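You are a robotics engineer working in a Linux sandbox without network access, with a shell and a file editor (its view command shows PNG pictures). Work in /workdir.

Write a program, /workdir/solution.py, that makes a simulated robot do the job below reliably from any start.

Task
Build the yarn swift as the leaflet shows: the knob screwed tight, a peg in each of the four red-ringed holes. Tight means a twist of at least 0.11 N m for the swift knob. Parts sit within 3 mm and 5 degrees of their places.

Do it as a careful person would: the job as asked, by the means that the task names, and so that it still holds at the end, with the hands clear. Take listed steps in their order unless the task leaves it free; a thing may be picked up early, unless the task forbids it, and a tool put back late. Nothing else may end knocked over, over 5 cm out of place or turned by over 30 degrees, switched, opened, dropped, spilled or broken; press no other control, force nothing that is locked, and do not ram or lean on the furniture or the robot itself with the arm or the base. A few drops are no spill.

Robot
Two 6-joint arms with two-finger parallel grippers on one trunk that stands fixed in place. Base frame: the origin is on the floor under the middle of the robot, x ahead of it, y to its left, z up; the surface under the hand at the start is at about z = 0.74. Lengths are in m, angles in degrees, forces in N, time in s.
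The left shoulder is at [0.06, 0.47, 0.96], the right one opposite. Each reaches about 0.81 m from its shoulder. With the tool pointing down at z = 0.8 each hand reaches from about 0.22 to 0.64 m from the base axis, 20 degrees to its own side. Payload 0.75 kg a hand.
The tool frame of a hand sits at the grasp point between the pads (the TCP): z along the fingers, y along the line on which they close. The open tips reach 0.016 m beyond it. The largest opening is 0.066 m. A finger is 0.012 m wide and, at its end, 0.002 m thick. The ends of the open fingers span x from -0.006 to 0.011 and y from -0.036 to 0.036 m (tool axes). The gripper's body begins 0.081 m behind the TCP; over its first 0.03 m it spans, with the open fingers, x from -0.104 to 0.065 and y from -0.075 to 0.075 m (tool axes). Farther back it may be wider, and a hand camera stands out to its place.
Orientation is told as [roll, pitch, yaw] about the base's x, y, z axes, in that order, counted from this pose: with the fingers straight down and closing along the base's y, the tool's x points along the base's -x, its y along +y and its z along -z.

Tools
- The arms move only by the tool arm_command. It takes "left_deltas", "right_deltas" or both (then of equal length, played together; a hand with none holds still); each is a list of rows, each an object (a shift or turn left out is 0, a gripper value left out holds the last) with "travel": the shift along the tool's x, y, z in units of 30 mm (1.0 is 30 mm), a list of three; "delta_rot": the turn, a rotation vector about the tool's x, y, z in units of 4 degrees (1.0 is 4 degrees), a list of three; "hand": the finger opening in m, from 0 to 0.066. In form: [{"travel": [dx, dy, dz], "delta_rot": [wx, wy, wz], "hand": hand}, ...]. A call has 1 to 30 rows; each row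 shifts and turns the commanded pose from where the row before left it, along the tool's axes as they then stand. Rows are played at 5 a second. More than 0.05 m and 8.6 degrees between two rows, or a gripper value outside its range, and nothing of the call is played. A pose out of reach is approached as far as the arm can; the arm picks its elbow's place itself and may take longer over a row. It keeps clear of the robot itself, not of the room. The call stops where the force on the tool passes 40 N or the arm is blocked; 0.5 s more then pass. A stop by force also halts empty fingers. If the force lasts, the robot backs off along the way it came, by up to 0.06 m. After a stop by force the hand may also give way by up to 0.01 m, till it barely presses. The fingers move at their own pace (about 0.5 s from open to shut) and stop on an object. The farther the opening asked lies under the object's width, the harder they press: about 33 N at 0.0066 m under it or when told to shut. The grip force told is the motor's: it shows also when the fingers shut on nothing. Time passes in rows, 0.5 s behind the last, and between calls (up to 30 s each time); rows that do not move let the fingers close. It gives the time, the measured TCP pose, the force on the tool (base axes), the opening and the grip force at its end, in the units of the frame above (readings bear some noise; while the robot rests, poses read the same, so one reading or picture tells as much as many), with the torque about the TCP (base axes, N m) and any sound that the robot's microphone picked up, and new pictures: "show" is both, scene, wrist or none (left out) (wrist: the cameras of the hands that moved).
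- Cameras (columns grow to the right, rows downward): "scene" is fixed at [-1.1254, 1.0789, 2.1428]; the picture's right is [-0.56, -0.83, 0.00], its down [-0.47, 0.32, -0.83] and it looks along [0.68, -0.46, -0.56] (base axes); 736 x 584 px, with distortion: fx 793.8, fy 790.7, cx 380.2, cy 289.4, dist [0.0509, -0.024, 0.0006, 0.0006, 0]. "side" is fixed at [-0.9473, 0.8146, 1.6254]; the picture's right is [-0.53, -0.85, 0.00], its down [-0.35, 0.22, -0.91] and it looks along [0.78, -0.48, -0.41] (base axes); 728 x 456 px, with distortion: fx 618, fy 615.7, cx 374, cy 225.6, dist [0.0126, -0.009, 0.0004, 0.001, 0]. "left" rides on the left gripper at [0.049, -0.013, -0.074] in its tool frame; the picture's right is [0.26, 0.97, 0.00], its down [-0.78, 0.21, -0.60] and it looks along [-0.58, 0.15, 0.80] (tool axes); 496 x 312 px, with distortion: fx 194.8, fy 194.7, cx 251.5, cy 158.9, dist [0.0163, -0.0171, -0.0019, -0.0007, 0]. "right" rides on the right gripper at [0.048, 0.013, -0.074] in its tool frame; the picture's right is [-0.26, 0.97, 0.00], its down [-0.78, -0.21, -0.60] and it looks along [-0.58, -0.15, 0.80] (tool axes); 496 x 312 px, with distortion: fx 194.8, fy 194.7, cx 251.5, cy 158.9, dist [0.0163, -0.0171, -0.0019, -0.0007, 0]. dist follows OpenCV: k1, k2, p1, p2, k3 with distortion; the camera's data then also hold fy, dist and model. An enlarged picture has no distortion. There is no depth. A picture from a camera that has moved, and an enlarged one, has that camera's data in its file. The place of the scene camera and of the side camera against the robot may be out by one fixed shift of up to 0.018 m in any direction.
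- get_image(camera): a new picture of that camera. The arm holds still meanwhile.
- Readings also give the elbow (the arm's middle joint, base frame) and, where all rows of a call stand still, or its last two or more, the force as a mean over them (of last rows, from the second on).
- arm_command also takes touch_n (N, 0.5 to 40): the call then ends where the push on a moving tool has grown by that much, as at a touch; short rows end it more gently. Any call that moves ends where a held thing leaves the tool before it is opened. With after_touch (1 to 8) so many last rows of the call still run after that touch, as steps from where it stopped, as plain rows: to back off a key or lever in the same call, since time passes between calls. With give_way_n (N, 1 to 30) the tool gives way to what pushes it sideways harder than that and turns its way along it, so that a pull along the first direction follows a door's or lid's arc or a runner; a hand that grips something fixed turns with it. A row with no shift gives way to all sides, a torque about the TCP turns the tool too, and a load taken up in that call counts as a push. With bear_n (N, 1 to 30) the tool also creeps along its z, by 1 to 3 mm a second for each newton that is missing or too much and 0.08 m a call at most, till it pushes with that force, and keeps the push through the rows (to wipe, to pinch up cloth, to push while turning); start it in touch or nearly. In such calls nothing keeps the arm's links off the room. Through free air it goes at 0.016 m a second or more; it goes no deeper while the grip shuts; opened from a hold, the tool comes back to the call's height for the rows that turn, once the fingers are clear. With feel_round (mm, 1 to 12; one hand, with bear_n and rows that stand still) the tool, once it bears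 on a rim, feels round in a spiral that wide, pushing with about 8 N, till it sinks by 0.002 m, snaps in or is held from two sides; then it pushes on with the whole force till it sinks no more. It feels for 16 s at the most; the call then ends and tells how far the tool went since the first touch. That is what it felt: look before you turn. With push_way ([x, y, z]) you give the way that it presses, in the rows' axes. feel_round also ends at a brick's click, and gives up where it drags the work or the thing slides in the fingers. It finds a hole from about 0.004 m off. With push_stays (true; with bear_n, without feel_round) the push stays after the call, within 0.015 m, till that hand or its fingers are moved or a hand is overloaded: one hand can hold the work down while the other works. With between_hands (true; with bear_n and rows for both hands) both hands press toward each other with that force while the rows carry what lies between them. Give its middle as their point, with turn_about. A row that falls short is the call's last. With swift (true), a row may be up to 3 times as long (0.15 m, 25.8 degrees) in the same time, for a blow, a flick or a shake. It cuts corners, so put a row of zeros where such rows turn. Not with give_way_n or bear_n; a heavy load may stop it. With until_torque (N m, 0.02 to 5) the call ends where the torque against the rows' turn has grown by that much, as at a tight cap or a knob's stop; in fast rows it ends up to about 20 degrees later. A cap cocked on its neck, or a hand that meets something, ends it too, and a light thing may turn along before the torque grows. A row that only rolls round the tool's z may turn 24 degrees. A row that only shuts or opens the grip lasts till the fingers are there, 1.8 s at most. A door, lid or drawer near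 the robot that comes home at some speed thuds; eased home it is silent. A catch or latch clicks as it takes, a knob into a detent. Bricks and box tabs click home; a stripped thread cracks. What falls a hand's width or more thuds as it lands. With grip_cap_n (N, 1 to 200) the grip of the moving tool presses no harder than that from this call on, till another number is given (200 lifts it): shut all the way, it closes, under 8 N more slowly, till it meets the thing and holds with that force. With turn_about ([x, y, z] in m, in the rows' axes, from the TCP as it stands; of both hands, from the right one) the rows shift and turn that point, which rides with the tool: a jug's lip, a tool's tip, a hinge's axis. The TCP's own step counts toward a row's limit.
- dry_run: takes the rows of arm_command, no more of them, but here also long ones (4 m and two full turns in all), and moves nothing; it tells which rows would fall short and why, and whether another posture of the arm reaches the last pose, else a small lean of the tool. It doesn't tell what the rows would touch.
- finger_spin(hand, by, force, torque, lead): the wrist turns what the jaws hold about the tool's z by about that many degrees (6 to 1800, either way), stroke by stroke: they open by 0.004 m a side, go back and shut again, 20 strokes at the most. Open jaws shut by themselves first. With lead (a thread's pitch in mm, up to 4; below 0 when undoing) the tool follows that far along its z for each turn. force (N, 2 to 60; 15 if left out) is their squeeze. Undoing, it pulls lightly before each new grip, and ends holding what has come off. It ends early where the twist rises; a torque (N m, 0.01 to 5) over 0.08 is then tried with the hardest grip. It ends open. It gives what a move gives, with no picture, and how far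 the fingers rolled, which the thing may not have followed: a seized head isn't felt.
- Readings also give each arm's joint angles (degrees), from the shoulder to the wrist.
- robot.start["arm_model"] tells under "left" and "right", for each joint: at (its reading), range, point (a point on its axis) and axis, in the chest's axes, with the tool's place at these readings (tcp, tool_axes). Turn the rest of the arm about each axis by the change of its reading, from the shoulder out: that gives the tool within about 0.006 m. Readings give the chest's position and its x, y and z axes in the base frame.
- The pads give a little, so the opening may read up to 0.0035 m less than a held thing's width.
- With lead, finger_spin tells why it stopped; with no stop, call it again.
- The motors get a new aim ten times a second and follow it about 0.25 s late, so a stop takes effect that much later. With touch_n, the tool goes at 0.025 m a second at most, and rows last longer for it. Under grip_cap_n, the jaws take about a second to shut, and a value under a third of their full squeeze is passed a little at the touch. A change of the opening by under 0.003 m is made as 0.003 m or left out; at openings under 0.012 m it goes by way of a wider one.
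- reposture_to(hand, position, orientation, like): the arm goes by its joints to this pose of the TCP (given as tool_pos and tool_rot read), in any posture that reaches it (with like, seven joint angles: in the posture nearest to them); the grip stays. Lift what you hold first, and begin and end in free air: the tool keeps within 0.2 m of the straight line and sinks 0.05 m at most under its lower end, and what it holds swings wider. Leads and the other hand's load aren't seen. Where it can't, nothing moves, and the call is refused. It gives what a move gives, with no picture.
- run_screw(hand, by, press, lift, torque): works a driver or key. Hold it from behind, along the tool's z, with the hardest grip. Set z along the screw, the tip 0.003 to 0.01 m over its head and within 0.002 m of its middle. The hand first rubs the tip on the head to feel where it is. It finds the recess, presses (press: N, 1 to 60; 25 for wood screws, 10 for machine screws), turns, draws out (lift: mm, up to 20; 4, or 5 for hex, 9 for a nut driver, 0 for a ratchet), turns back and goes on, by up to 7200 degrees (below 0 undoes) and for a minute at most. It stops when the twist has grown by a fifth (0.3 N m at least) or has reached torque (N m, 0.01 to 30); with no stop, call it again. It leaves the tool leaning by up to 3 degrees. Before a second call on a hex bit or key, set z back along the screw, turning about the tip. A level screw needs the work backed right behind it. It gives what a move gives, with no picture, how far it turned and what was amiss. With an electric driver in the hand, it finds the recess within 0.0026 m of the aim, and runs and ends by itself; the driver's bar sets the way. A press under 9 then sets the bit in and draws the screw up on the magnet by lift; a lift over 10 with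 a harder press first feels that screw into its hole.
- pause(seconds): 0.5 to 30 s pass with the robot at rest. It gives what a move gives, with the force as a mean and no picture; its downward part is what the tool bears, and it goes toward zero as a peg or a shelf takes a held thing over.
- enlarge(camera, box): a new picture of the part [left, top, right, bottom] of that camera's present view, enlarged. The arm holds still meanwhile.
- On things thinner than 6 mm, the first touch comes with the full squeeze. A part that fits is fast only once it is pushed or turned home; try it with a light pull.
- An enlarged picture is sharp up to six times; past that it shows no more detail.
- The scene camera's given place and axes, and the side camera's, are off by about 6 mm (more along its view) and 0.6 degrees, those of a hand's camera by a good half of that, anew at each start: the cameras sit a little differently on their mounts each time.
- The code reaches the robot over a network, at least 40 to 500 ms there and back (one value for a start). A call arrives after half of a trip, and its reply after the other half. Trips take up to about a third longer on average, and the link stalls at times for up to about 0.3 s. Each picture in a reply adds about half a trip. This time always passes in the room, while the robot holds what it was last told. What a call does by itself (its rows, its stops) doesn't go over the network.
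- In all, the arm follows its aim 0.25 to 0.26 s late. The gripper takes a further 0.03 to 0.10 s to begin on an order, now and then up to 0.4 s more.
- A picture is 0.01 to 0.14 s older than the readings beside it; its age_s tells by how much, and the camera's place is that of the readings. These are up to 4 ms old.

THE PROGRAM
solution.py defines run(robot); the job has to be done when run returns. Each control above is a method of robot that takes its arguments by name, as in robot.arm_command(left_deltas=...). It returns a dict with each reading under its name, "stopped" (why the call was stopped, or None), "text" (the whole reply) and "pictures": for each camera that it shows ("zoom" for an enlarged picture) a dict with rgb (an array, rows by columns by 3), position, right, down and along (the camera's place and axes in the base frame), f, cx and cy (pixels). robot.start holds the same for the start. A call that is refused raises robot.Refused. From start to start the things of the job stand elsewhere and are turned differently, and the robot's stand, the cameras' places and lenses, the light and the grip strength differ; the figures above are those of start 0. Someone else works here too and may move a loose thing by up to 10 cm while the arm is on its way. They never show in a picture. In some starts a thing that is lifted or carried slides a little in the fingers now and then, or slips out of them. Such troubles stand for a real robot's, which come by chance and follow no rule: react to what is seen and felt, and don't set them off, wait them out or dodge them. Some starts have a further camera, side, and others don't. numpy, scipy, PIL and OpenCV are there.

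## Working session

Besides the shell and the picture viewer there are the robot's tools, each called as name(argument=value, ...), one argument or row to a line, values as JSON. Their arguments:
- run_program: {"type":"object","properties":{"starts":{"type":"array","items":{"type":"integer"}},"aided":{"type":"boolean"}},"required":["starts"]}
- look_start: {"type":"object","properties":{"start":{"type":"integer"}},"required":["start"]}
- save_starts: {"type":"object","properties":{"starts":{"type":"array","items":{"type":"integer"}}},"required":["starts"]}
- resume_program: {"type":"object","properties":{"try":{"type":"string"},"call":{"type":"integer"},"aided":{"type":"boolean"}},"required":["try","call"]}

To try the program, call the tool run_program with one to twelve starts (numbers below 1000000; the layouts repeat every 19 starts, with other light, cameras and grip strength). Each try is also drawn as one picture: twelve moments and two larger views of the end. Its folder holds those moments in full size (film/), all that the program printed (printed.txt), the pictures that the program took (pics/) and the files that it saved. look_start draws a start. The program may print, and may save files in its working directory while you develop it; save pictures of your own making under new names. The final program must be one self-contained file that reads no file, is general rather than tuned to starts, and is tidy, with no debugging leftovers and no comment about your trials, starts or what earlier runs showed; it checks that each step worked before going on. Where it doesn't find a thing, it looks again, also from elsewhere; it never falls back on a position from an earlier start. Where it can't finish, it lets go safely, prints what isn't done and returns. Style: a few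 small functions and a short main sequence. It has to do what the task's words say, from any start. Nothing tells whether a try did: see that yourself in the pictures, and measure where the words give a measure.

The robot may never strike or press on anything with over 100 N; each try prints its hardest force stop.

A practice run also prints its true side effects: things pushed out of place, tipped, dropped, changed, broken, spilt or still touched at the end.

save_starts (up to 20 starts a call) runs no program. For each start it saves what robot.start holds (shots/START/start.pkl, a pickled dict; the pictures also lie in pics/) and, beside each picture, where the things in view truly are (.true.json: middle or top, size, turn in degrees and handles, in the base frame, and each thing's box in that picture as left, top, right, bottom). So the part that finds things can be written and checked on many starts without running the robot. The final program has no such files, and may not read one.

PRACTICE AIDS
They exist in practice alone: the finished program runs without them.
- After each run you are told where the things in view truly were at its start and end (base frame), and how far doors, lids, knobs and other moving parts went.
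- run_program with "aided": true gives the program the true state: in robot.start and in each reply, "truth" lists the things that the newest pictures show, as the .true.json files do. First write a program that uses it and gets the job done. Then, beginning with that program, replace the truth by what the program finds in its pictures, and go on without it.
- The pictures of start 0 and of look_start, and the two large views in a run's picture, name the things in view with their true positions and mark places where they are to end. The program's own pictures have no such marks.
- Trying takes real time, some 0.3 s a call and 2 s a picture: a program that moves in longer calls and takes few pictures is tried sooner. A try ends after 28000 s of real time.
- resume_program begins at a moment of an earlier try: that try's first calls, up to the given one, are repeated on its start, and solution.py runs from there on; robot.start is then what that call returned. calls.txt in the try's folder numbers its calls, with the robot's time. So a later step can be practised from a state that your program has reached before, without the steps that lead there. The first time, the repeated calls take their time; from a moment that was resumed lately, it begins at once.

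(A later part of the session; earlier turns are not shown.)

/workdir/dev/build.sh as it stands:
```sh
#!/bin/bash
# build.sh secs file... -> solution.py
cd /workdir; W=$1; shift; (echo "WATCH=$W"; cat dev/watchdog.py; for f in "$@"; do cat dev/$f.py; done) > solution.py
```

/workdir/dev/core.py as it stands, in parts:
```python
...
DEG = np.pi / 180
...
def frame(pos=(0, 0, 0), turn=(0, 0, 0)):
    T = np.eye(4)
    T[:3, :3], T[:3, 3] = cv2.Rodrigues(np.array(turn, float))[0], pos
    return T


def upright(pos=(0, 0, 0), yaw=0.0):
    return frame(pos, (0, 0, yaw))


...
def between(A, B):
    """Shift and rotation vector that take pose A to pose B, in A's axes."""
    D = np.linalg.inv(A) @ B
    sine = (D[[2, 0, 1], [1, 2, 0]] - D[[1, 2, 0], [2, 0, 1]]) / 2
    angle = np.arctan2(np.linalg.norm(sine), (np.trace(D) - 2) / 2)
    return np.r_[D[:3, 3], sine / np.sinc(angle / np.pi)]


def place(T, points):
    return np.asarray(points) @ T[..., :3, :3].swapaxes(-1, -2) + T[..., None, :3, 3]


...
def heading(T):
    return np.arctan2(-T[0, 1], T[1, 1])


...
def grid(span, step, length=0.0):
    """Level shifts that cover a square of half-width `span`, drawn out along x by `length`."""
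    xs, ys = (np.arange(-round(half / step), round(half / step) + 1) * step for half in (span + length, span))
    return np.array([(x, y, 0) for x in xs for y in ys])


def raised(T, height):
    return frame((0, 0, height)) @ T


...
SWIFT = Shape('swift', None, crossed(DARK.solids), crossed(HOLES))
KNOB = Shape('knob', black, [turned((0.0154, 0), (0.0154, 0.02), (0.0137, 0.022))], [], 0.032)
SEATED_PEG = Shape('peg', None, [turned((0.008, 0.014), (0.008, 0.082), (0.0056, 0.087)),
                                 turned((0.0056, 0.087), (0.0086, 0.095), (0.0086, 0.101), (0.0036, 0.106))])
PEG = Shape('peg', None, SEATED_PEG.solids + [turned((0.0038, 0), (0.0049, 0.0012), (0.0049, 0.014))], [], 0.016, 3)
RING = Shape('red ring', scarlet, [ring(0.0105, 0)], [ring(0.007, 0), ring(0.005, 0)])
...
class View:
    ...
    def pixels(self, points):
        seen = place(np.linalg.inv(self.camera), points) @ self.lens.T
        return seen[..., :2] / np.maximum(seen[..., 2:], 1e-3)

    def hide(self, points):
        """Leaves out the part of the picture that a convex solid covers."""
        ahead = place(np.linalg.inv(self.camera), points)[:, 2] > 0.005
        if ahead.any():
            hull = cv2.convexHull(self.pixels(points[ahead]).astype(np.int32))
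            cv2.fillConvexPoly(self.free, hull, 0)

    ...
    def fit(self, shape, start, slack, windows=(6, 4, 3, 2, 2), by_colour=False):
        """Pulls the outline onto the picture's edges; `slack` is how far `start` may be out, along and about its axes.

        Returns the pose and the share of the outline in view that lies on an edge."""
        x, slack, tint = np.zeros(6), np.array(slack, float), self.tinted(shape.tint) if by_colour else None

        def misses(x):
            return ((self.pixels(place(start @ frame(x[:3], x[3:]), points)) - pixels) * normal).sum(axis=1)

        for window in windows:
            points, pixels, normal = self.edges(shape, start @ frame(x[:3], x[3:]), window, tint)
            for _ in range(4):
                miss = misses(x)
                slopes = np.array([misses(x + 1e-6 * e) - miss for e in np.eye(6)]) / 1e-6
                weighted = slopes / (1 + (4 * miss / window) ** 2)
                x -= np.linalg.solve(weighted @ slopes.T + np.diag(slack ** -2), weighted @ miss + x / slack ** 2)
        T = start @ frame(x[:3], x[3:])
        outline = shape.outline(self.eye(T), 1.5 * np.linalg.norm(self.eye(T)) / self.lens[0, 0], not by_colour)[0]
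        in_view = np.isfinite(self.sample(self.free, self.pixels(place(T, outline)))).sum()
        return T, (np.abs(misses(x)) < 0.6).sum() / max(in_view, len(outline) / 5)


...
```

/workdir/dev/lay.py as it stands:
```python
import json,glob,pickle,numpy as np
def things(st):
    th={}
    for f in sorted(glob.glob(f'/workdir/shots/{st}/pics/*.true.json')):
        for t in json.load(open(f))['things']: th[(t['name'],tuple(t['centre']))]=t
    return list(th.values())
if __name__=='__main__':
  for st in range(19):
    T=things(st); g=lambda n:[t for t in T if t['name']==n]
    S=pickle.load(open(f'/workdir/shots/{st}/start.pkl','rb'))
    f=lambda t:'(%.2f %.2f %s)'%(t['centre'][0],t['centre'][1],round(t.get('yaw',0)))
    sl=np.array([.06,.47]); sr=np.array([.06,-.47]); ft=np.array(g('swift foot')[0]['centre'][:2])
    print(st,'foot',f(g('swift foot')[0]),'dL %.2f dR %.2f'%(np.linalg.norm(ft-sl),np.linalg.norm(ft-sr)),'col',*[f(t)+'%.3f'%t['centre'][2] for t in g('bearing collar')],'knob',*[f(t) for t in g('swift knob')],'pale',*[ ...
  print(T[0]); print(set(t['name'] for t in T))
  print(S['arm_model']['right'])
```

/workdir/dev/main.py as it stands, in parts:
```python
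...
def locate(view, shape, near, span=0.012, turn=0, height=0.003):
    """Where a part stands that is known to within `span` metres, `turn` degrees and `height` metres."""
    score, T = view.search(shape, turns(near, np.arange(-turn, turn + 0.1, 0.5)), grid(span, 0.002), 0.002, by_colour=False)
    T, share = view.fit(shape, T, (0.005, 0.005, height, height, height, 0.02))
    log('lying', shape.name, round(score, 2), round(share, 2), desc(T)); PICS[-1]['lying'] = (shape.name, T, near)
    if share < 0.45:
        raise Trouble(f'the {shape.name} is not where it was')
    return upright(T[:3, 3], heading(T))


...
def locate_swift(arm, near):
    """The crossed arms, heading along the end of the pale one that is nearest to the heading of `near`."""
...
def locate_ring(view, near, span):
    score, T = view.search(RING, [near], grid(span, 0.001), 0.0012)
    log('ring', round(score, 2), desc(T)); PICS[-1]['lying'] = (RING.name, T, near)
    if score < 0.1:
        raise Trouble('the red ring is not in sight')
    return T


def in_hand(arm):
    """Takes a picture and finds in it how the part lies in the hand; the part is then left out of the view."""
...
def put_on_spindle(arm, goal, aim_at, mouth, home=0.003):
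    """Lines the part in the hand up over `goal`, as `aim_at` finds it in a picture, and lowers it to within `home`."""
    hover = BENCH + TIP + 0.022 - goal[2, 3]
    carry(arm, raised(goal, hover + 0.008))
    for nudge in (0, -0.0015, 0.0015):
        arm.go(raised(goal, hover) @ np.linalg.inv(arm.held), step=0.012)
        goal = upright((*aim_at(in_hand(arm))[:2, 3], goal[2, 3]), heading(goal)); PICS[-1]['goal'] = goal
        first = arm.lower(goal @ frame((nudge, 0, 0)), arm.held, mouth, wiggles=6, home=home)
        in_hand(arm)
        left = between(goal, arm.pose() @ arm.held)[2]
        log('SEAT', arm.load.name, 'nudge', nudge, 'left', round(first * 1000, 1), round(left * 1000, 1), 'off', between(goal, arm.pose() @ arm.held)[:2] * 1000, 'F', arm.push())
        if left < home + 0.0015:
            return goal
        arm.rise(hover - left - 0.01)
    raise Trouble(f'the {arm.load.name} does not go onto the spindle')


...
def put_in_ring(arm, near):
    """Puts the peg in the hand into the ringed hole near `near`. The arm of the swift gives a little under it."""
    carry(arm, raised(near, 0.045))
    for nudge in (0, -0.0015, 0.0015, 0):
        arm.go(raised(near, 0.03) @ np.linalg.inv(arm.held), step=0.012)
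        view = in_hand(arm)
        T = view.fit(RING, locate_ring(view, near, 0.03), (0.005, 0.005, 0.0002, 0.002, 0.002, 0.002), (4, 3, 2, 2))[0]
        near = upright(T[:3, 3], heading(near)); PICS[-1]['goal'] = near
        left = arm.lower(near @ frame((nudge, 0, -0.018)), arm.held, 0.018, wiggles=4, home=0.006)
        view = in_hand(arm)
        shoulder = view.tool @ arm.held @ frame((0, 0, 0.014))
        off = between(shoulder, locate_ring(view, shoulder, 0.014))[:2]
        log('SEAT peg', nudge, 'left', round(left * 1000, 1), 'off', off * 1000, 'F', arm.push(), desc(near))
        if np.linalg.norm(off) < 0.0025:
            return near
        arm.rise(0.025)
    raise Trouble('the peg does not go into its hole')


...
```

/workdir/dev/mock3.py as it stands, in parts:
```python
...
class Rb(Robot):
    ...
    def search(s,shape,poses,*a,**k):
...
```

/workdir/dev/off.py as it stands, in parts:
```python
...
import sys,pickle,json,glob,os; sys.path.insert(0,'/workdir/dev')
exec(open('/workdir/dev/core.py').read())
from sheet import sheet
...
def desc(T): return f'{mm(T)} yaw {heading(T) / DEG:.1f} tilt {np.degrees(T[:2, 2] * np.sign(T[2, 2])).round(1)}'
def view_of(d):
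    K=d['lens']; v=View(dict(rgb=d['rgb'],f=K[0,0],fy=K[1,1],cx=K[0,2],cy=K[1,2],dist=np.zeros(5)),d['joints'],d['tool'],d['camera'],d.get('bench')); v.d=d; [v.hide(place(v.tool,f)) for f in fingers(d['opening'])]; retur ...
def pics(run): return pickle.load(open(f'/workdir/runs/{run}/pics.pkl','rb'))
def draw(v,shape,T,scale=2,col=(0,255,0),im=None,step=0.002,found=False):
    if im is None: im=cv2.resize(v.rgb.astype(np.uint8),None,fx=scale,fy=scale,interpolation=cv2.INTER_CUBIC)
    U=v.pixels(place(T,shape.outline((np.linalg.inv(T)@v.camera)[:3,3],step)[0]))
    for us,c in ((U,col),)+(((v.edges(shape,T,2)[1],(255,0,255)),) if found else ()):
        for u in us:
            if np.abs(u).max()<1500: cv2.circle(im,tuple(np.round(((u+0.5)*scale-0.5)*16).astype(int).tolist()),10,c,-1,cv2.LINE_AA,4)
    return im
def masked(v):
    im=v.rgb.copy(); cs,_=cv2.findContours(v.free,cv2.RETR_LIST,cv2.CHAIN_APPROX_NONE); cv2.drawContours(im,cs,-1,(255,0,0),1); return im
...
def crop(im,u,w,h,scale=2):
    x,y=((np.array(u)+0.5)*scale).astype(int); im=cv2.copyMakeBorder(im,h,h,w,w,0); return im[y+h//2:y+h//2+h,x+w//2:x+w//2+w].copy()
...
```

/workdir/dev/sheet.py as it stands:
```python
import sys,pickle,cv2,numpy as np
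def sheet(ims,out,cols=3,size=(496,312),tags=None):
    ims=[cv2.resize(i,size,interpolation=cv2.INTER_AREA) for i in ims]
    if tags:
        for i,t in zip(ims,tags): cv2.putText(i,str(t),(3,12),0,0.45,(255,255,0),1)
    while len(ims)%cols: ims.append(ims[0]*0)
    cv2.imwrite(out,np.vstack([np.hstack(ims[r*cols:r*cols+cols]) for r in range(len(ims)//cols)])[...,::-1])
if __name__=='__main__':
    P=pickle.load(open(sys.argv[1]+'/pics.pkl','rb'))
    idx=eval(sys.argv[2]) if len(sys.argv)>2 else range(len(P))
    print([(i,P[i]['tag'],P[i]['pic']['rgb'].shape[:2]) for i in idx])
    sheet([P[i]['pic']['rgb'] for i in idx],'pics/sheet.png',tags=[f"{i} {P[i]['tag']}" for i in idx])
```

```bash
cd /workdir; grep -vE "^   " /tmp/mock/log.txt | grep -v "^foot [0-9]" | cut -c1-200 | head -120; timeout 560 python3 dev/mock3.py 1 2 3 4 5 6 7 8 9 10 11 12 13 15 16 17 18 2>&1 | grep -v slow | tail -40
```

```text
== foot 0.0 0.0 0
CAL left [501.  80. 740.] yaw 167.0 tilt [0. 0.] [0. 0. 0. 0. 0. 0.] [0. 0. 0.] 0.0 9
foot at 1.0 1.0 [418. -30. 740.] yaw -35.0 tilt [0. 0.]
== collar 44 1 1
CAL right [418. -30. 740.] yaw -35.0 tilt [0. 0.] [0. 0. 0. 0. 0. 0.] [-0. -0.  0.] 0.0 9
tray 1.0 1.0 [ 523. -355.  740.] yaw 4.0 tilt [0. 0.]
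find collar 1.0 [ 451. -319.  746.] yaw 63.0 tilt [0. 0.]
lying collar 1.0 1.0 [ 451. -319.  746.] yaw 63.0 tilt [0. 0.]
grip [ 451.  -319.   768.5] yaw -68.9 tilt [-0. -0.] 5.4
lying collar 1.0 1.0 [ 451. -319.  746.] yaw -68.9 tilt [0. 0.]
held collar 1.0 1.0 [-0. -0.  0.] [ 0. -0. -0.] [-0.  -0.  22.9]
held collar 1.0 1.0 [-0.  0.  0.] [ 0.  0. -0.] [-0.  -0.  22.9]
foot at 1.0 1.0 [418. -30. 740.] yaw -35.0 tilt [0. 0.]
held collar 1.0 1.0 [ 0. -0.  0.] [ 0. -0. -0.] [-0.  -0.  22.9]
SEAT collar nudge 0 left -0.4 -0.4 off [-0. -0.] F 0
== pale arm 47 130 4
foot at 1.0 1.0 [418. -30. 740.] yaw -35.0 tilt [0. 0.]
find pale arm 1.0 [570. 406. 746.] yaw -12.0 tilt [0. 0.]
lying pale arm 1.0 1.0 [570. 406. 746.] yaw -12.0 tilt [0. 0.]
lying pale arm 1.0 1.0 [570. 406. 746.] yaw -12.0 tilt [0. 0.]
held pale arm 1.0 1.0 [0. 0. 0.] [-0. -0. -0.] [-17.5   0.   28.3]
held pale arm 1.0 1.0 [ 0. -0.  0.] [-0.  0.  0.] [-17.5   0.   28.3]
foot at 1.0 1.0 [418. -30. 740.] yaw -35.0 tilt [0. 0.]
held pale arm 1.0 1.0 [0. 0. 0.] [-0.  0.  0.] [-17.5   0.   28.3]
SEAT pale arm nudge 0 left -0.4 -0.4 off [-0.  0.] F 0
== dark arm 186 132 8
lying pale arm 1.0 1.0 [418. -30. 782.] yaw -0.0 tilt [0. 0.]
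find dark arm 1.0 [583. 470. 746.] yaw -12.0 tilt [0. 0.]
lying dark arm 1.0 1.0 [583. 470. 746.] yaw -12.0 tilt [0. 0.]
lying dark arm 1.0 1.0 [583. 470. 746.] yaw -12.0 tilt [0. 0.]
held dark arm 1.0 1.0 [ 0.  0. -0.] [-0.  0.  0.] [-17.5   0.   28.3]
held dark arm 1.0 1.0 [-0. -0. -0.] [ 0.  0. -0.] [-17.5   0.   28.3]
lying pale arm 1.0 1.0 [418. -30. 782.] yaw -0.0 tilt [0. 0.]
held dark arm 1.0 1.0 [-0.  0. -0.] [-0. -0. -0.] [-17.5   0.   28.3]
SEAT dark arm nudge 0 left 0.1 0.1 off [-0. -0.] F 0
lying swift 1.0 1.0 [418. -30. 782.] yaw -0.0 tilt [0. 0.]
PRESS -0.7 0
== knob 262 132 12
lying swift 1.0 1.0 [418. -30. 782.] yaw -0.0 tilt [0. 0.]
find knob 1.0 [ 515. -333.  746.] yaw -149.0 tilt [ 0. -0.]
lying knob 1.0 1.0 [ 515. -333.  746.] yaw -149.0 tilt [0. 0.]
tray 1.0 1.0 [ 523. -355.  740.] yaw 4.0 tilt [0. 0.]
grip [ 515.  -333.   768.5] yaw -83.2 tilt [-0. -0.] 5.3
lying knob 1.0 1.0 [ 515. -333.  746.] yaw -83.2 tilt [0. 0.]
held knob 1.0 1.0 [-0. -0.  0.] [-0. -0. -0.] [ 0.   0.  22.9]
held knob 1.0 1.0 [0. 0. 0.] [0. 0. 0.] [ 0.   0.  22.9]
lying swift 1.0 1.0 [418. -30. 782.] yaw -0.0 tilt [0. 0.]
held knob 1.0 1.0 [ 0. -0. -0.] [ 0. -0. -0.] [ 0.   0.  22.9]
SEAT knob nudge 0 left -1.0 -1.0 off [-0. -0.] F 0
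stroke [418.  -30.  819.9] yaw -84.2 tilt [-0.  0.] 0.3 0.0305 135 None
stroke [418.  -30.  820.7] yaw -84.2 tilt [-0.  0.] 0.3 0.0305 135 None
stroke [418.  -30.  821.1] yaw -84.2 tilt [-0.  0.] 0.3 0.0305 135 torque
creep 0.3
== peg 1 264 327 13
foot at 1.0 1.0 [418. -30. 740.] yaw -35.0 tilt [0. 0.]
lying swift 1.0 1.0 [418. -30. 782.] yaw -0.0 tilt [0. 0.]
lying swift 1.0 1.0 [418. -30. 782.] yaw -0.0 tilt [0. 0.]
by -35.0
lying swift 1.0 1.0 [418. -30. 782.] yaw -35.0 tilt [0. 0.]
by 0.0
tray 1.0 1.0 [ 523. -355.  740.] yaw 4.0 tilt [0. 0.]
grip [ 435.7 -396.2  810. ] yaw 51.1 tilt [ -9.3 -11.5] 6.1
lying peg 1.0 1.0 [ 435.7 -396.2  750. ] yaw 51.1 tilt [0. 0.]
held peg 1.0 1.0 [ 0. -0.  0.] [ 0. -0. -0.] [15.2  0.  56.6]
held peg 1.0 1.0 [-0.  0.  0.] [-0.  0.  0.] [15.2  0.  56.6]
ring 1.0 [ 332.  -152.9  798. ] yaw 55.0 tilt [0. 0.]
held peg 1.0 1.0 [ 0. -0.  0.] [-0. -0. -0.] [15.2  0.  56.6]
ring 1.0 [ 332.  -152.9  793.1] yaw 55.0 tilt [-0.  0.]
SEAT peg 0 left -0.9 off [ 0. -0.] F 0 [ 332.  -152.9  798. ] yaw 55.0 tilt [0. 0.]
lying peg 1.0 1.0 [ 332.  -152.9  784. ] yaw 55.0 tilt [0. 0.]
== peg 2 264 411 15
lying swift 1.0 1.0 [418. -30. 782.] yaw -35.0 tilt [0. 0.]
by -90.0
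lying swift 1.0 1.0 [418. -30. 782.] yaw -125.0 tilt [0. 0.]
by 0.0
tray 1.0 1.0 [ 523. -355.  740.] yaw 4.0 tilt [0. 0.]
grip [ 495.5 -392.   810. ] yaw 50.2 tilt [ -9.5 -11.4] 6.1
lying peg 1.0 1.0 [ 495.5 -392.   750. ] yaw 50.2 tilt [0. 0.]
held peg 1.0 1.0 [ 0.  0. -0.] [ 0. -0.  0.] [15.2  0.  56.6]
held peg 1.0 1.0 [ 0. -0.  0.] [-0.  0.  0.] [15.2  0.  56.6]
ring 1.0 [ 332.  -152.9  798. ] yaw 55.0 tilt [0. 0.]
held peg 1.0 1.0 [-0.  0.  0.] [0. 0. 0.] [15.2  0.  56.6]
ring 1.0 [ 332.  -152.9  793.1] yaw 55.0 tilt [-0.  0.]
SEAT peg 0 left -0.9 off [-0.  0.] F 0 [ 332.  -152.9  798. ] yaw 55.0 tilt [0. 0.]
lying peg 1.0 1.0 [ 332.  -152.9  784. ] yaw 55.0 tilt [0. 0.]
== peg 3 264 492 16
lying swift 1.0 1.0 [418. -30. 782.] yaw -125.0 tilt [0. 0.]
by -90.0
lying swift 1.0 1.0 [418. -30. 782.] yaw 145.0 tilt [0. 0.]
by 0.0
tray 1.0 1.0 [ 523. -355.  740.] yaw 4.0 tilt [0. 0.]
grip [ 555.4 -387.8  810. ] yaw 59.4 tilt [ -7.5 -12.8] 6.2
lying peg 1.0 1.0 [ 555.4 -387.8  750. ] yaw 59.4 tilt [0. 0.]
held peg 1.0 1.0 [0. 0. 0.] [ 0.  0. -0.] [15.2  0.  56.6]
held peg 1.0 1.0 [-0. -0.  0.] [ 0. -0. -0.] [15.2  0.  56.6]
ring 1.0 [ 332.  -152.9  798. ] yaw 55.0 tilt [0. 0.]
held peg 1.0 1.0 [-0.  0.  0.] [ 0. -0.  0.] [15.2  0.  56.6]
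ring 1.0 [ 332.  -152.9  793.1] yaw 55.0 tilt [-0.  0.]
SEAT peg 0 left -0.9 off [ 0. -0.] F 0 [ 332.  -152.9  798. ] yaw 55.0 tilt [0. 0.]
lying peg 1.0 1.0 [ 332.  -152.9  784. ] yaw 55.0 tilt [0. 0.]
== peg 4 264 573 17
lying swift 1.0 1.0 [418. -30. 782.] yaw 145.0 tilt [0. 0.]
by -90.0
lying swift 1.0 1.0 [418. -30. 782.] yaw 55.0 tilt [0. 0.]
by 0.0
tray 1.0 1.0 [ 523. -355.  740.] yaw 4.0 tilt [0. 0.]
grip [ 615.2 -383.6  810. ] yaw 98.8 tilt [  2.3 -14.7] 6.8
lying peg 1.0 1.0 [ 615.2 -383.6  750. ] yaw 98.8 tilt [0. 0.]
held peg 1.0 1.0 [0. 0. 0.] [0. 0. 0.] [15.2 -0.  56.6]
held peg 1.0 1.0 [-0.  0. -0.] [-0. -0. -0.] [15.2 -0.  56.6]
ring 1.0 [ 332.  -152.9  798. ] yaw 55.0 tilt [0. 0.]
held peg 1.0 1.0 [ 0. -0.  0.] [-0. -0.  0.] [15.2 -0.  56.6]
ring 1.0 [ 332.  -152.9  793.1] yaw 55.0 tilt [-0.  0.]
SEAT peg 0 left -0.9 off [-0.  0.] F 0 [ 332.  -152.9  798. ] yaw 55.0 tilt [0. 0.]
lying peg 1.0 1.0 [ 332.  -152.9  784. ] yaw 55.0 tilt [0. 0.]
END 19
1 ok 656 calls 19.7 s
2 ok 680 calls 19.1 s
3 ok 657 calls 18.6 s
4 ok 654 calls 17.5 s
5 ok 656 calls 18.1 s
6 ok 655 calls 18.8 s
7 ok 653 calls 19.2 s
8 ok 656 calls 19.3 s
9 ok 654 calls 17.6 s
10 ok 656 calls 18.2 s
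11 ok 655 calls 18.3 s
12 ok 654 calls 18.2 s
13 ok 679 calls 19.0 s
15 ok 654 calls 18.6 s
16 ok 678 calls 18.8 s
17 ok 655 calls 19.8 s
18 ok 655 calls 19.2 s
```

```bash
cd /workdir; cat > dev/t4.py <<'EOF'
exec(open('/workdir/dev/off.py').read())
PICS=[{}]
def log(*a): print('    ',*a)
exec(open('/workdir/dev/main.py').read())
P=pics('014_start14')
for i,p in enumerate(P):
    if i>=50: print(i,p['tag'],[ (k,p[k][0],desc(p[k][1])) for k in ('held','lying') if k in p], desc(p['goal']) if 'goal' in p else '')
class A:
    def __init__(s,v): s.v=v
    def look_at(s,*a): return s.v
for i in (56,57,65,73,81):
    try: print(i,desc(locate_swift(A(view_of(P[i])),upright((0.418,-0.03,0.782),0))))
    except Trouble as e: print(i,e)
EOF
timeout 300 python3 dev/t4.py
```

```text
50 dark [('lying', 'dark arm', '[420.1 -27.4 783.7] yaw -88.0 tilt [-0.   0.2]')] 
51 knob [('held', 'knob', '[424.6 -29.8 826.3] yaw 50.5 tilt [0.5 0.8]')] [421.7 -23.8 797.7] yaw 50.3 tilt [0. 0.]
52 knob [('held', 'knob', '[421.9 -22.6 806.8] yaw 50.5 tilt [-0.4 -0.3]')] 
53 knob [] 
54 knob [] 
55 knob [] 
56 swift [] 
57 swift [] 
58 peg [] 
59 peg [('lying', 'peg', '[ 437.9 -397.3  749.7] yaw 51.2 tilt [-0.2  0.3]')] 
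60 peg [('held', 'peg', '[ 438.2 -397.6  750.7] yaw 51.2 tilt [-1.6 -2.4]')] 
61 peg [('held', 'peg', '[ 441.7 -396.9  788.5] yaw 51.5 tilt [ 0.4 -0.9]')] 
62 peg [('held', 'peg', '[ 314.3 -132.4  830.2] yaw 45.1 tilt [3.5 3.7]'), ('lying', 'red ring', '[ 315.3 -130.4  797.5] yaw 45.2 tilt [0. 0.]')] [ 315.3 -130.4  783.5] yaw 45.2 tilt [0. 0.]
63 peg [('held', 'peg', '[ 311.9 -134.7  782.1] yaw 45.0 tilt [3.2 3.6]')] 
64 peg [] 
65 swift [] 
66 peg [] 
67 peg [('lying', 'peg', '[ 500.6 -391.2  748. ] yaw 90.1 tilt [-0.3  0.1]')] 
68 peg [('held', 'peg', '[ 500.8 -393.6  747.5] yaw 90.1 tilt [-0.2  4.5]')] 
69 peg [('held', 'peg', '[ 501.9 -393.9  785. ] yaw 90.4 tilt [-0.3  6.4]')] 
70 peg [('held', 'peg', '[ 313.1 -131.9  833.6] yaw 45.0 tilt [0.3 0.3]'), ('lying', 'red ring', '[ 316.  -133.   797.7] yaw 45.2 tilt [0. 0.]')] [ 316.  -133.   783.7] yaw 45.2 tilt [0. 0.]
71 peg [('held', 'peg', '[ 317.  -131.   782.2] yaw 45.4 tilt [0.7 0.4]')] 
72 peg [] 
73 swift [] 
74 peg [] 
75 peg [('lying', 'peg', '[ 561.  -388.7  750.3] yaw 89.4 tilt [-0.3  0.2]')] 
76 peg [('held', 'peg', '[ 561.6 -393.   752.9] yaw 89.4 tilt [0.1 4.7]')] 
77 peg [('held', 'peg', '[ 563.4 -388.2  787.2] yaw 89.7 tilt [0.5 1.5]')] 
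78 peg [('held', 'peg', '[ 313.  -133.9  835. ] yaw 45.1 tilt [3.7 3.4]'), ('lying', 'red ring', '[ 315.4 -130.4  797.6] yaw 45.2 tilt [0. 0.]')] [ 315.4 -130.4  783.6] yaw 45.2 tilt [0. 0.]
79 peg [('held', 'peg', '[ 313.4 -131.   782.9] yaw 45.1 tilt [1.3 1.8]')] 
80 peg [] 
81 swift [] 
82 peg [] 
83 peg [('lying', 'peg', '[ 621.4 -392.1  748.3] yaw 88.8 tilt [-0. -0.]')] 
     lying swift 0.58 0.7 [420.4 -21.8 781.8] yaw 4.8 tilt [-0. -0.]
56 [420.4 -21.8 781.8] yaw 4.8 tilt [0. 0.]
     lying swift 0.85 0.61 [420.  -21.2 781.9] yaw 4.9 tilt [-0. -0.]
57 [420.  -21.2 781.9] yaw 4.9 tilt [0. 0.]
     lying swift 0.65 0.63 [420.  -22.9 782. ] yaw 46.5 tilt [ 0. -0.]
65 [420.  -22.9 782. ] yaw 46.5 tilt [0. 0.]
     lying swift 0.64 0.72 [420.  -21.8 781.9] yaw 47.4 tilt [-0.  0.]
73 [420.  -21.8 781.9] yaw -42.6 tilt [0. 0.]
     lying swift 0.63 0.61 [420.1 -21.4 782. ] yaw 46.3 tilt [-0.  0.]
81 [420.1 -21.4 782. ] yaw 46.3 tilt [0. 0.]
```

```bash
cd /workdir; cat > dev/t4.py <<'EOF'
exec(open('/workdir/dev/off.py').read())
PICS=[{}]
def log(*a): print('    ',*a)
exec(open('/workdir/dev/main.py').read())
P=pics('014_start14')
class A:
    def __init__(s,i,load=None,T=None):
        s.v=view_of(P[i]); s.load=load
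        if load: s.held=np.linalg.inv(s.v.tool)@T
    def look_at(s,*a): return s.v
    def look(s): return s.v
def tr(f,*a,**k):
    try: return f(*a,**k)
    except Trouble as e: print('     TROUBLE',e)
print('knob aim'); a=A(51,KNOB,P[51]['held'][2]); v=in_hand(a); tr(locate,v,SWIFT,upright((0.418,-0.026,0.782),0.04),0.01,5,0.0002)
for i in (59,67,75,83):
    print('standing',i); T=P[i]['lying'][1]; tr(locate,view_of(P[i]),SEATED_PEG,upright(T[:3,3]*(1,1,0)+(0.004,-0.005,0.75),heading(T)),height=0.001)
for i in (61,69,77):
    print('lifted',i); a=A(i,PEG,P[i]['held'][2]); tr(in_hand,a)
for i in (62,70,78):
    print('hover',i); a=A(i,PEG,P[i]['held'][2]); v=in_hand(a); near=upright((0.32,-0.125,0.798),0.8)
    T=v.fit(RING, locate_ring(v, near, 0.03), (0.005, 0.005, 0.0002, 0.002, 0.002, 0.002), (4, 3, 2, 2)); print('     ',desc(T[0]),T[1])
    held=a.held
    print('seated',i+1); a=A(i+1,PEG,view_of(P[i+1]).tool@held); v=tr(in_hand,a)
    sh=v.tool@a.held@frame((0,0,0.014)); R=tr(locate_ring,v,sh,0.014)
    if R is not None: print('     off',between(sh,R)[:2]*1000)
    print('released',i+2); tr(locate,view_of(P[i+2]),SEATED_PEG,raised(upright(T[0][:3,3],0.8),-0.014),0.006,height=0.001)
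EOF
timeout 300 python3 dev/t4.py
```

```text
knob aim
     held knob 0.56 0.82 [-0.33  0.21  0.48] [-0.01  0.    0.  ] [ 0.1 -0.3 21.6]
     lying swift 0.13 0.24 [429.3 -23.3 782. ] yaw -0.4 tilt [0. 0.]
     TROUBLE the swift is not where it was
standing 59
     lying peg 0.88 0.69 [ 437.3 -397.3  750. ] yaw 51.1 tilt [-0.  0.]
standing 67
     lying peg 0.91 0.75 [ 500.  -392.7  749.5] yaw 90.2 tilt [-0.  0.]
standing 75
     lying peg 0.86 0.34 [ 559.8 -393.2  748.4] yaw 89.4 tilt [ 0. -0.]
     TROUBLE the peg is not where it was
standing 83
     lying peg 0.8 0.35 [ 620.  -397.7  749.6] yaw 88.8 tilt [ 0. -0.]
     TROUBLE the peg is not where it was
lifted 61
     held peg 0.55 0.74 [-0.09  0.22 -0.78] [ 0.63  3.06 -0.04] [18.4  1.  56.6]
lifted 69
     held peg 0.61 0.51 [ 1.43  0.13 -0.21] [-0.12  1.58  0.  ] [15.3 -0.3 58.4]
lifted 77
     held peg 0.6 0.47 [ 7.4  -1.06 -4.6 ] [ 0.08 -2.84  0.02] [11.5 -0.6 60.4]
hover 62
     held peg 0.56 0.67 [ 0.19 -0.39 -0.58] [-0.12  2.78 -0.06] [18.6  0.7 57.3]
     ring 0.96 [ 315. -131.  798.] yaw 45.8 tilt [0. 0.]
      [ 315.1 -130.5  797.9] yaw 45.8 tilt [0. 0.] 0.5504587155963303
seated 63
     held peg 0.6 0.57 [-1.43 -0.35 -0.85] [-0.36  2.96 -0.05] [20.2  0.3 57.6]
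     ring 0.3 [ 313.8 -133.2  795.8] yaw 45.1 tilt [0.5 1.7]
     off [-1.41  0.  ]
released 64
     lying peg 0.92 0.77 [ 315.6 -131.3  783.7] yaw 45.9 tilt [-0.  0.]
hover 70
     held peg 0.57 0.58 [0.3  0.24 1.49] [ 0.06 -3.15  0.01] [15.9  0.  56.5]
     ring 0.93 [ 316. -133.  798.] yaw 45.8 tilt [0. 0.]
      [ 315.9 -133.   798. ] yaw 45.8 tilt [0. 0.] 0.5981308411214953
seated 71
     held peg 0.6 0.6 [-0.99  0.19  0.03] [ 0.11  1.13 -0.  ] [16.8  0.2 56.2]
     ring 0.68 [ 307.5 -139.6  796.3] yaw 45.4 tilt [-1.5 -1.5]
     off [-13.42   0.81]
released 72
     lying peg 0.74 0.39 [ 310.6 -129.4  784.2] yaw 45.8 tilt [-0.  0.]
     TROUBLE the peg is not where it was
hover 78
     held peg 0.59 0.62 [-1.75  0.77 -0.83] [ 0.42  2.74 -0.04] [13.9  0.4 58.7]
     ring 0.96 [ 315. -131.  798.] yaw 45.8 tilt [0. 0.]
      [ 315.2 -130.5  797.9] yaw 45.8 tilt [0. 0.] 0.5961538461538461
seated 79
     held peg 0.64 0.47 [-1.39 -0.04 -0.91] [-0.38  1.66 -0.02] [15.5  0.4 59.1]
     ring 0.52 [ 306.1 -135.2  796.8] yaw 45.1 tilt [-0.3  0.5]
     off [-9.19  2.14]
released 80
     lying peg 0.91 0.66 [ 313.9 -130.2  784. ] yaw 45.8 tilt [-0.  0.]
```

```bash
cd /workdir; cat >> dev/t4.py <<'EOF'
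ims=[]
def show(v,items,c,scale=3):
    im=cv2.resize((255*(masked(v)/255.)**0.75).astype(np.uint8),None,fx=scale,fy=scale,interpolation=cv2.INTER_CUBIC)
    for sh,T,col in items: im=draw(v,sh,T,scale,col,im=im,step=0.003)
    return crop(im,v.pixels(np.array([c]))[0],560,440,scale)
v=view_of(P[51]); ims.append(show(v,[(SWIFT,upright((0.4204,-0.0218,0.782),4.8*DEG),(0,255,0))],(0.42,-0.02,0.8),1.2))
for i,p in ((75,(.5598,-.3932,.7484)),(83,(.62,-.3977,.7496))):
    v=view_of(P[i]); ims.append(show(v,[(SEATED_PEG,upright(p,1.5),(0,255,0))],np.array(p)+(0,0,.07),2))
for i in (63,71,79):
    v=view_of(P[i]); ims.append(show(v,[],P[i]['held'][1][:3,3]+(0,0,0.015),5))
sheet(ims,'/workdir/pics/sheet.png',size=(560,440),tags=['51','75','83','63','71','79'])
EOF
timeout 300 python3 dev/t4.py >/dev/null; cat dev/sheet.py
```

```text
import sys,pickle,cv2,numpy as np
def sheet(ims,out,cols=3,size=(496,312),tags=None):
    ims=[cv2.resize(i,size,interpolation=cv2.INTER_AREA) for i in ims]
    if tags:
        for i,t in zip(ims,tags): cv2.putText(i,str(t),(3,12),0,0.45,(255,255,0),1)
    while len(ims)%cols: ims.append(ims[0]*0)
    cv2.imwrite(out,np.vstack([np.hstack(ims[r*cols:r*cols+cols]) for r in range(len(ims)//cols)])[...,::-1])
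if __name__=='__main__':
    P=pickle.load(open(sys.argv[1]+'/pics.pkl','rb'))
    idx=eval(sys.argv[2]) if len(sys.argv)>2 else range(len(P))
    print([(i,P[i]['tag'],P[i]['pic']['rgb'].shape[:2]) for i in idx])
    sheet([P[i]['pic']['rgb'] for i in idx],'pics/sheet.png',tags=[f"{i} {P[i]['tag']}" for i in idx])
```

View /workdir/pics/sheet.png

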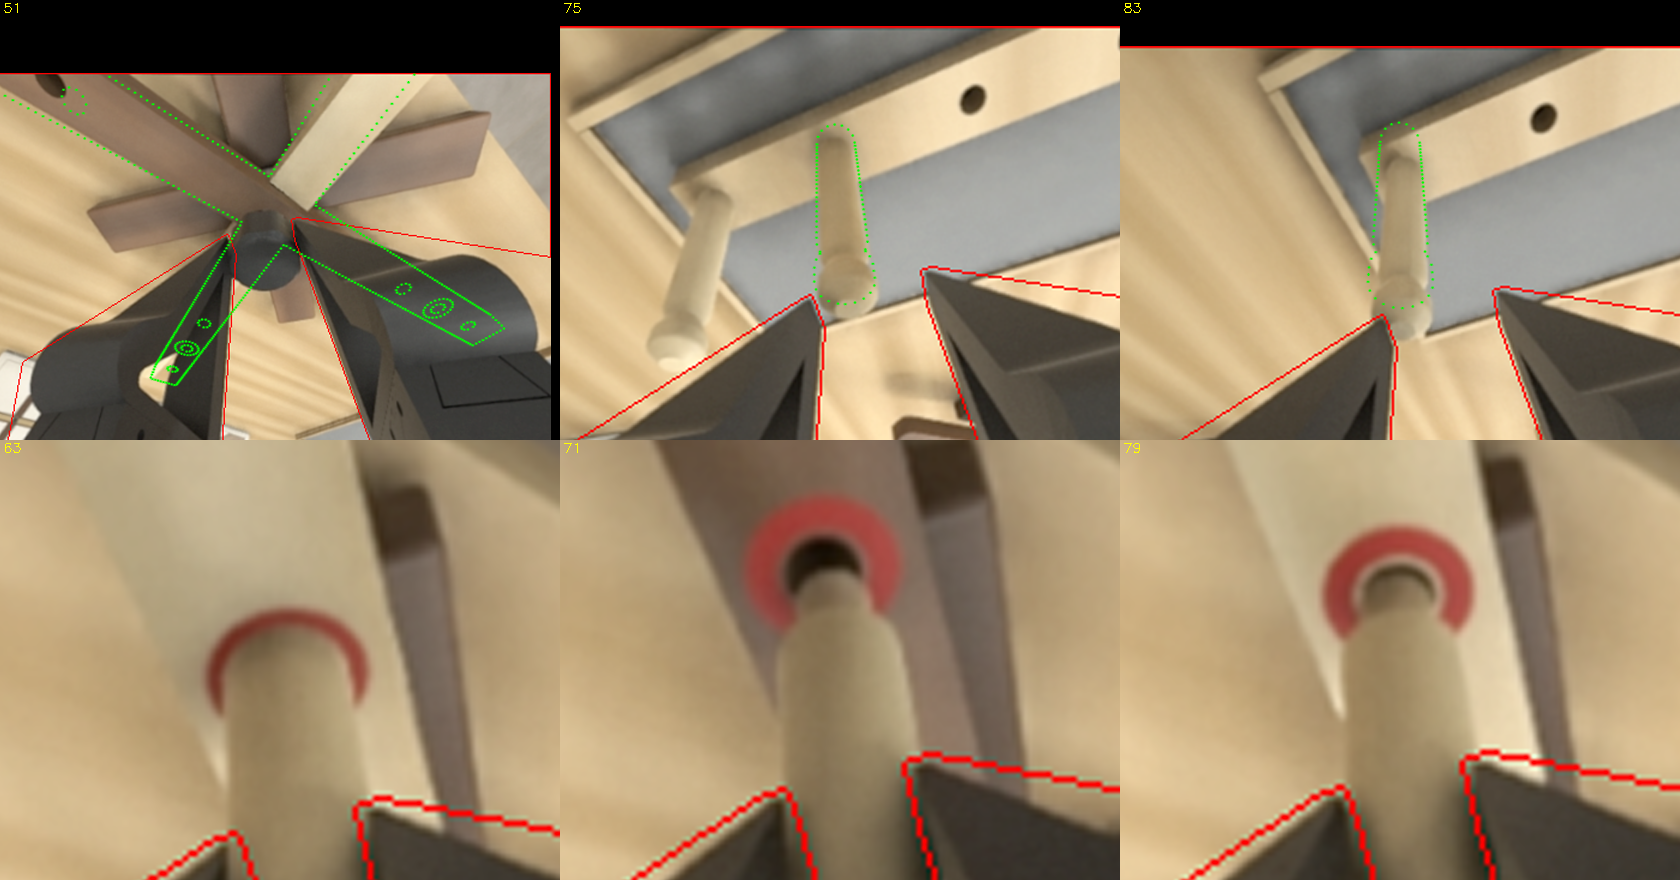

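```bash
cd /workdir; cat > dev/t5.py <<'EOF'
exec(open('/workdir/dev/off.py').read())
PICS=[{}]
def log(*a): print('    ',*a)
exec(open('/workdir/dev/main.py').read())
P=pics('014_start14')
for i,tr in zip((59,67,75,83),((435.7,-396.2),(495.5,-392),(555.4,-387.8),(615.2,-383.6))):
    v=view_of(P[i]); near=upright((tr[0]/1e3,tr[1]/1e3,0.75),heading(P[i]['lying'][1])); print(i,tr)
    sc,T=v.search(SEATED_PEG,[near],grid(0.012,0.002),0.002,by_colour=False); print('  search',round(sc,2),desc(T))
    for h in (0.001,0.003):
      for dx in (-0.008,-0.004,0,0.004,0.008):
        F,sh=v.fit(SEATED_PEG,T@frame((dx,0,0)),(0.005,0.005,h,0.001,0.001,0.02)); print('    ',h,dx,desc(F),round(sh,2))
v=view_of(P[51]); 
for s in KNOB.solids: v.hide(place(P[51]['held'][1],s))
locate(v,SWIFT,upright((0.418,-0.026,0.782),0.04),0.01,15,0.0002)
EOF
timeout 300 python3 dev/t5.py
```

```text
59 (435.7, -396.2)
  search 0.89 [ 437.7 -398.2  750. ] yaw 51.2 tilt [0. 0.]
     0.001 -0.008 [ 431.5 -403.4  750.5] yaw 51.2 tilt [ 0. -0.] 0.29
     0.001 -0.004 [ 437.3 -397.3  750.1] yaw 51.1 tilt [-0.  0.] 0.69
     0.001 0 [ 437.3 -397.3  750. ] yaw 51.1 tilt [-0.  0.] 0.69
     0.001 0.004 [ 437.3 -397.2  750. ] yaw 51.1 tilt [-0.  0.] 0.7
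     0.001 0.008 [ 437.4 -397.2  749.9] yaw 51.1 tilt [-0.  0.] 0.7
     0.003 -0.008 [ 428.3 -407.   755.3] yaw 51.2 tilt [-0.  0.] 0.24
     0.003 -0.004 [ 437.3 -397.3  749.9] yaw 51.1 tilt [-0.  0.] 0.65
     0.003 0 [ 437.3 -397.3  750. ] yaw 51.1 tilt [-0.  0.] 0.7
     0.003 0.004 [ 437.3 -397.2  749.9] yaw 51.1 tilt [-0.  0.] 0.7
     0.003 0.008 [ 437.4 -397.1  749.9] yaw 51.1 tilt [-0.  0.] 0.7
67 (495.5, -392)
  search 0.91 [ 499.5 -396.   750. ] yaw 90.1 tilt [0. 0.]
     0.001 -0.008 [ 499.4 -400.7  750.1] yaw 90.1 tilt [-0.  0.] 0.31
     0.001 -0.004 [ 499.3 -396.4  746.7] yaw 90.2 tilt [-0. -0.] 0.33
     0.001 0 [ 500.  -392.7  749.5] yaw 90.2 tilt [-0.  0.] 0.75
     0.001 0.004 [ 500.  -392.6  749.4] yaw 90.2 tilt [-0.  0.] 0.75
     0.001 0.008 [ 500.  -392.6  749.4] yaw 90.1 tilt [-0.  0.] 0.76
     0.003 -0.008 [ 499.8 -394.5  743.9] yaw 90.2 tilt [-0.  0.] 0.53
     0.003 -0.004 [ 499.8 -394.4  743.8] yaw 90.2 tilt [-0.  0.] 0.56
     0.003 0 [ 500.  -392.5  749.2] yaw 90.1 tilt [-0.  0.] 0.76
     0.003 0.004 [ 500.1 -392.4  749.2] yaw 90.1 tilt [-0.  0.] 0.76
     0.003 0.008 [ 500.1 -392.3  749.1] yaw 90.1 tilt [-0.  0.] 0.75
75 (555.4, -387.8)
  search 0.88 [ 561.4 -389.8  750. ] yaw 89.4 tilt [0. 0.]
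     0.001 -0.008 [ 561.2 -396.4  750. ] yaw 89.4 tilt [-0.  0.] 0.39
     0.001 -0.004 [ 560.5 -389.   750.5] yaw 89.5 tilt [-0.  0.] 0.55
     0.001 0 [ 560.5 -388.9  750.5] yaw 89.5 tilt [-0.  0.] 0.58
     0.001 0.004 [ 560.5 -388.8  750.4] yaw 89.5 tilt [-0.  0.] 0.57
     0.001 0.008 [ 562.3 -384.5  748.3] yaw 89.4 tilt [-0. -0.] 0.41
     0.003 -0.008 [ 562.1 -389.8  744.3] yaw 89.4 tilt [-0. -0.] 0.34
     0.003 -0.004 [ 562.4 -385.3  740.1] yaw 89.4 tilt [-0.  0.] 0.41
     0.003 0 [ 560.5 -389.3  751.1] yaw 89.4 tilt [-0.  0.] 0.62
     0.003 0.004 [ 560.5 -389.1  750.8] yaw 89.5 tilt [-0.  0.] 0.58
     0.003 0.008 [ 563.1 -382.7  745.2] yaw 89.4 tilt [-0.  0.] 0.57
83 (615.2, -383.6)
  search 0.81 [ 621.2 -395.6  750. ] yaw 88.8 tilt [0. 0.]
     0.001 -0.008 [ 619.5 -405.5  750.6] yaw 88.9 tilt [-0.  0.] 0.26
     0.001 -0.004 [ 619.6 -401.3  750.4] yaw 88.8 tilt [ 0. -0.] 0.29
     0.001 0 [ 621.  -393.6  749.7] yaw 88.8 tilt [-0.  0.] 0.41
     0.001 0.004 [ 621.3 -392.3  749.6] yaw 88.8 tilt [-0.  0.] 0.47
     0.001 0.008 [ 622.9 -385.8  749.8] yaw 88.8 tilt [ 0. -0.] 0.54
     0.003 -0.008 [ 618.8 -407.5  757.8] yaw 88.8 tilt [-0.  0.] 0.29
     0.003 -0.004 [ 619.3 -401.7  753.9] yaw 88.8 tilt [-0.  0.] 0.34
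     0.003 0 [ 621.4 -392.   747.5] yaw 88.8 tilt [-0.  0.] 0.44
     0.003 0.004 [ 621.4 -391.9  749.2] yaw 88.8 tilt [-0.  0.] 0.41
     0.003 0.008 [ 623.  -385.6  749.3] yaw 88.8 tilt [ 0. -0.] 0.52
     lying swift 0.13 0.07 [410.8 -16.5 782. ] yaw 17.3 tilt [-0. -0.]Traceback (most recent call last):
  File "/workdir/dev/t5.py", line 14, in <module>
    locate(v,SWIFT,upright((0.418,-0.026,0.782),0.04),0.01,15,0.0002)
    ~~~~~~^^^^^^^^^^^^^^^^^^^^^^^^^^^^^^^^^^^^^^^^^^^^^^^^^^^^^^^^^^^
  File "<string>", line 58, in locate
Trouble: the swift is not where it was
```

```bash
cd /workdir; cat > dev/t5.py <<'EOF'
exec(open('/workdir/dev/off.py').read())
PICS=[{}]
def log(*a): print('    ',*a)
exec(open('/workdir/dev/main.py').read())
P=pics('014_start14')
v=view_of(P[51]); 
for s in KNOB.solids: v.hide(place(P[51]['held'][1],s))
ims=[]
for yaw in range(-12,14,2):
    sc,T=v.search(SWIFT,[upright((0.421,-0.024,0.782),yaw*DEG)],grid(0.006,0.002),0.002,by_colour=False)
    F,sh=v.fit(SWIFT,T,(0.005,0.005,0.0002,0.0002,0.0002,0.02)); print(yaw,round(sc,3),desc(T),'|',desc(F),round(sh,2))
    if yaw in(-4,0): ims.append(draw(v,SWIFT,F,2,found=True))
sheet(ims,'/workdir/pics/sheet.png',cols=2,size=(800,503))
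EOF
timeout 300 python3 dev/t5.py
```

```text
-12 0.088 [423. -30. 782.] yaw -12.0 tilt [0. 0.] | [423.6 -29.8 782. ] yaw -11.6 tilt [0. 0.] 0.12
-10 0.095 [423. -30. 782.] yaw -10.0 tilt [0. 0.] | [421.  -28.2 782. ] yaw -8.7 tilt [-0. -0.] 0.13
-8 0.095 [419. -28. 782.] yaw -8.0 tilt [0. 0.] | [420.  -27.8 782. ] yaw -7.5 tilt [-0. -0.] 0.14
-6 0.092 [427. -28. 782.] yaw -6.0 tilt [0. 0.] | [426.3 -27.3 782. ] yaw -5.8 tilt [-0.  0.] 0.15
-4 0.101 [427. -26. 782.] yaw -4.0 tilt [0. 0.] | [424.7 -24.7 782.1] yaw -1.6 tilt [0. 0.] 0.32
-2 0.104 [425. -24. 782.] yaw -2.0 tilt [0. 0.] | [424.4 -24.6 782.1] yaw -1.5 tilt [0. 0.] 0.33
0 0.121 [427. -22. 782.] yaw -0.0 tilt [0. 0.] | [429.6 -24.2 782.1] yaw -1.1 tilt [0. 0.] 0.31
2 0.121 [425. -20. 782.] yaw 2.0 tilt [0. 0.] | [423.4 -20.2 782.1] yaw 2.3 tilt [0. 0.] 0.34
4 0.118 [421. -18. 782.] yaw 4.0 tilt [0. 0.] | [423.3 -19.8 782.1] yaw 2.4 tilt [0. 0.] 0.33
6 0.11 [415. -18. 782.] yaw 6.0 tilt [0. 0.] | [416.4 -17.8 782. ] yaw 5.5 tilt [ 0. -0.] 0.17
8 0.109 [419. -18. 782.] yaw 8.0 tilt [0. 0.] | [417.9 -18.1 782. ] yaw 8.4 tilt [0. 0.] 0.12
10 0.111 [419. -18. 782.] yaw 10.0 tilt [0. 0.] | [417.9 -18.7 782. ] yaw 9.8 tilt [ 0. -0.] 0.13
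12 0.112 [417. -18. 782.] yaw 12.0 tilt [0. 0.] | [417.4 -18.  782. ] yaw 11.4 tilt [-0.  0.] 0.11
```

View /workdir/pics/sheet.png

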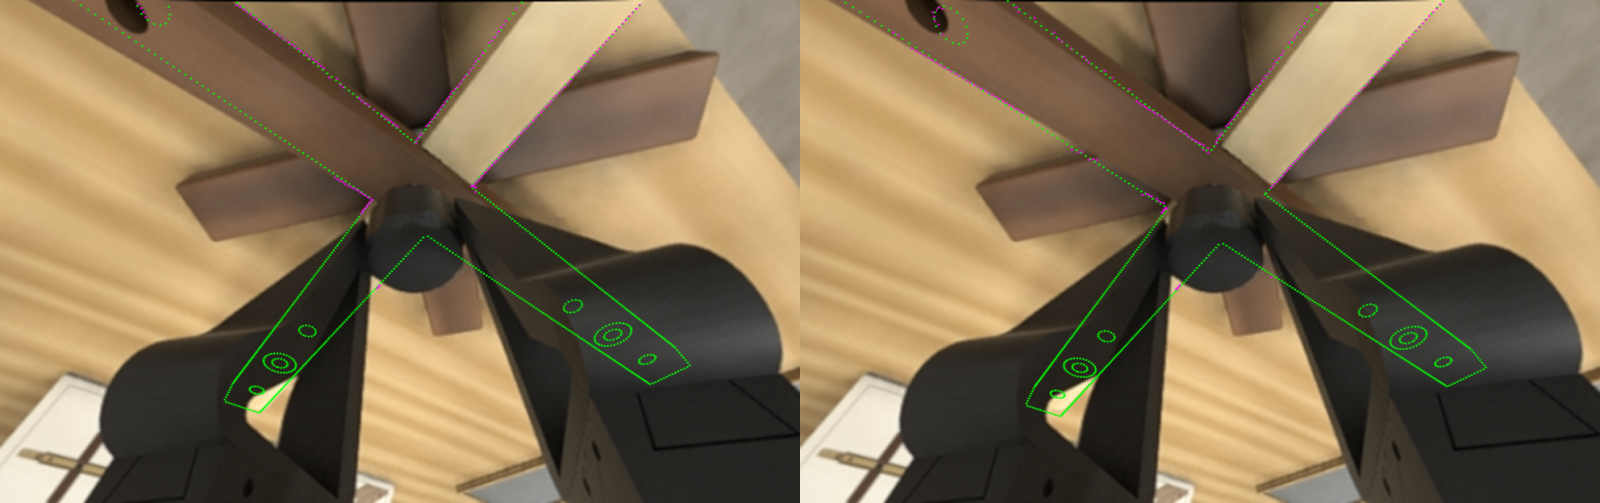

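```bash
cd /workdir; python3 - <<'EOF'
import re
m=open('dev/main.py').read()
m=m.replace("""    T, share = view.fit(shape, T, (0.005, 0.005, height, height, height, 0.02))
""","""    T, share = max((view.fit(shape, T @ frame((x, 0, 0)), (0.005, 0.005, height, 0.002, 0.002, 0.02))
                    for x in (0, 0.004, -0.004, 0.008, -0.008)), key=lambda fit: fit[1])
""")
m=m.replace("""        goal = upright((*aim_at(in_hand(arm))[:2, 3], goal[2, 3]), heading(goal)); PICS[-1]['goal'] = goal
""","""        view = in_hand(arm)
        with suppress(Trouble):
            goal = upright((*aim_at(view)[:2, 3], goal[2, 3]), heading(goal)); PICS[-1]['goal'] = goal
""")
open('dev/main.py','w').write(m)
c=open('dev/core.py').read()
c=c.replace("len(outline) / 5)","len(outline) / 8)")
open('dev/core.py','w').write(c)
EOF
dev/build.sh 7000 core tools main tail; timeout 500 python3 dev/mock3.py 3 2>&1 | tail
```

```text
slow ('pale arm', 'find', 606) 2.1
slow ('dark arm', 'find', 606) 1.6
3 ok 657 calls 18.9 s
```

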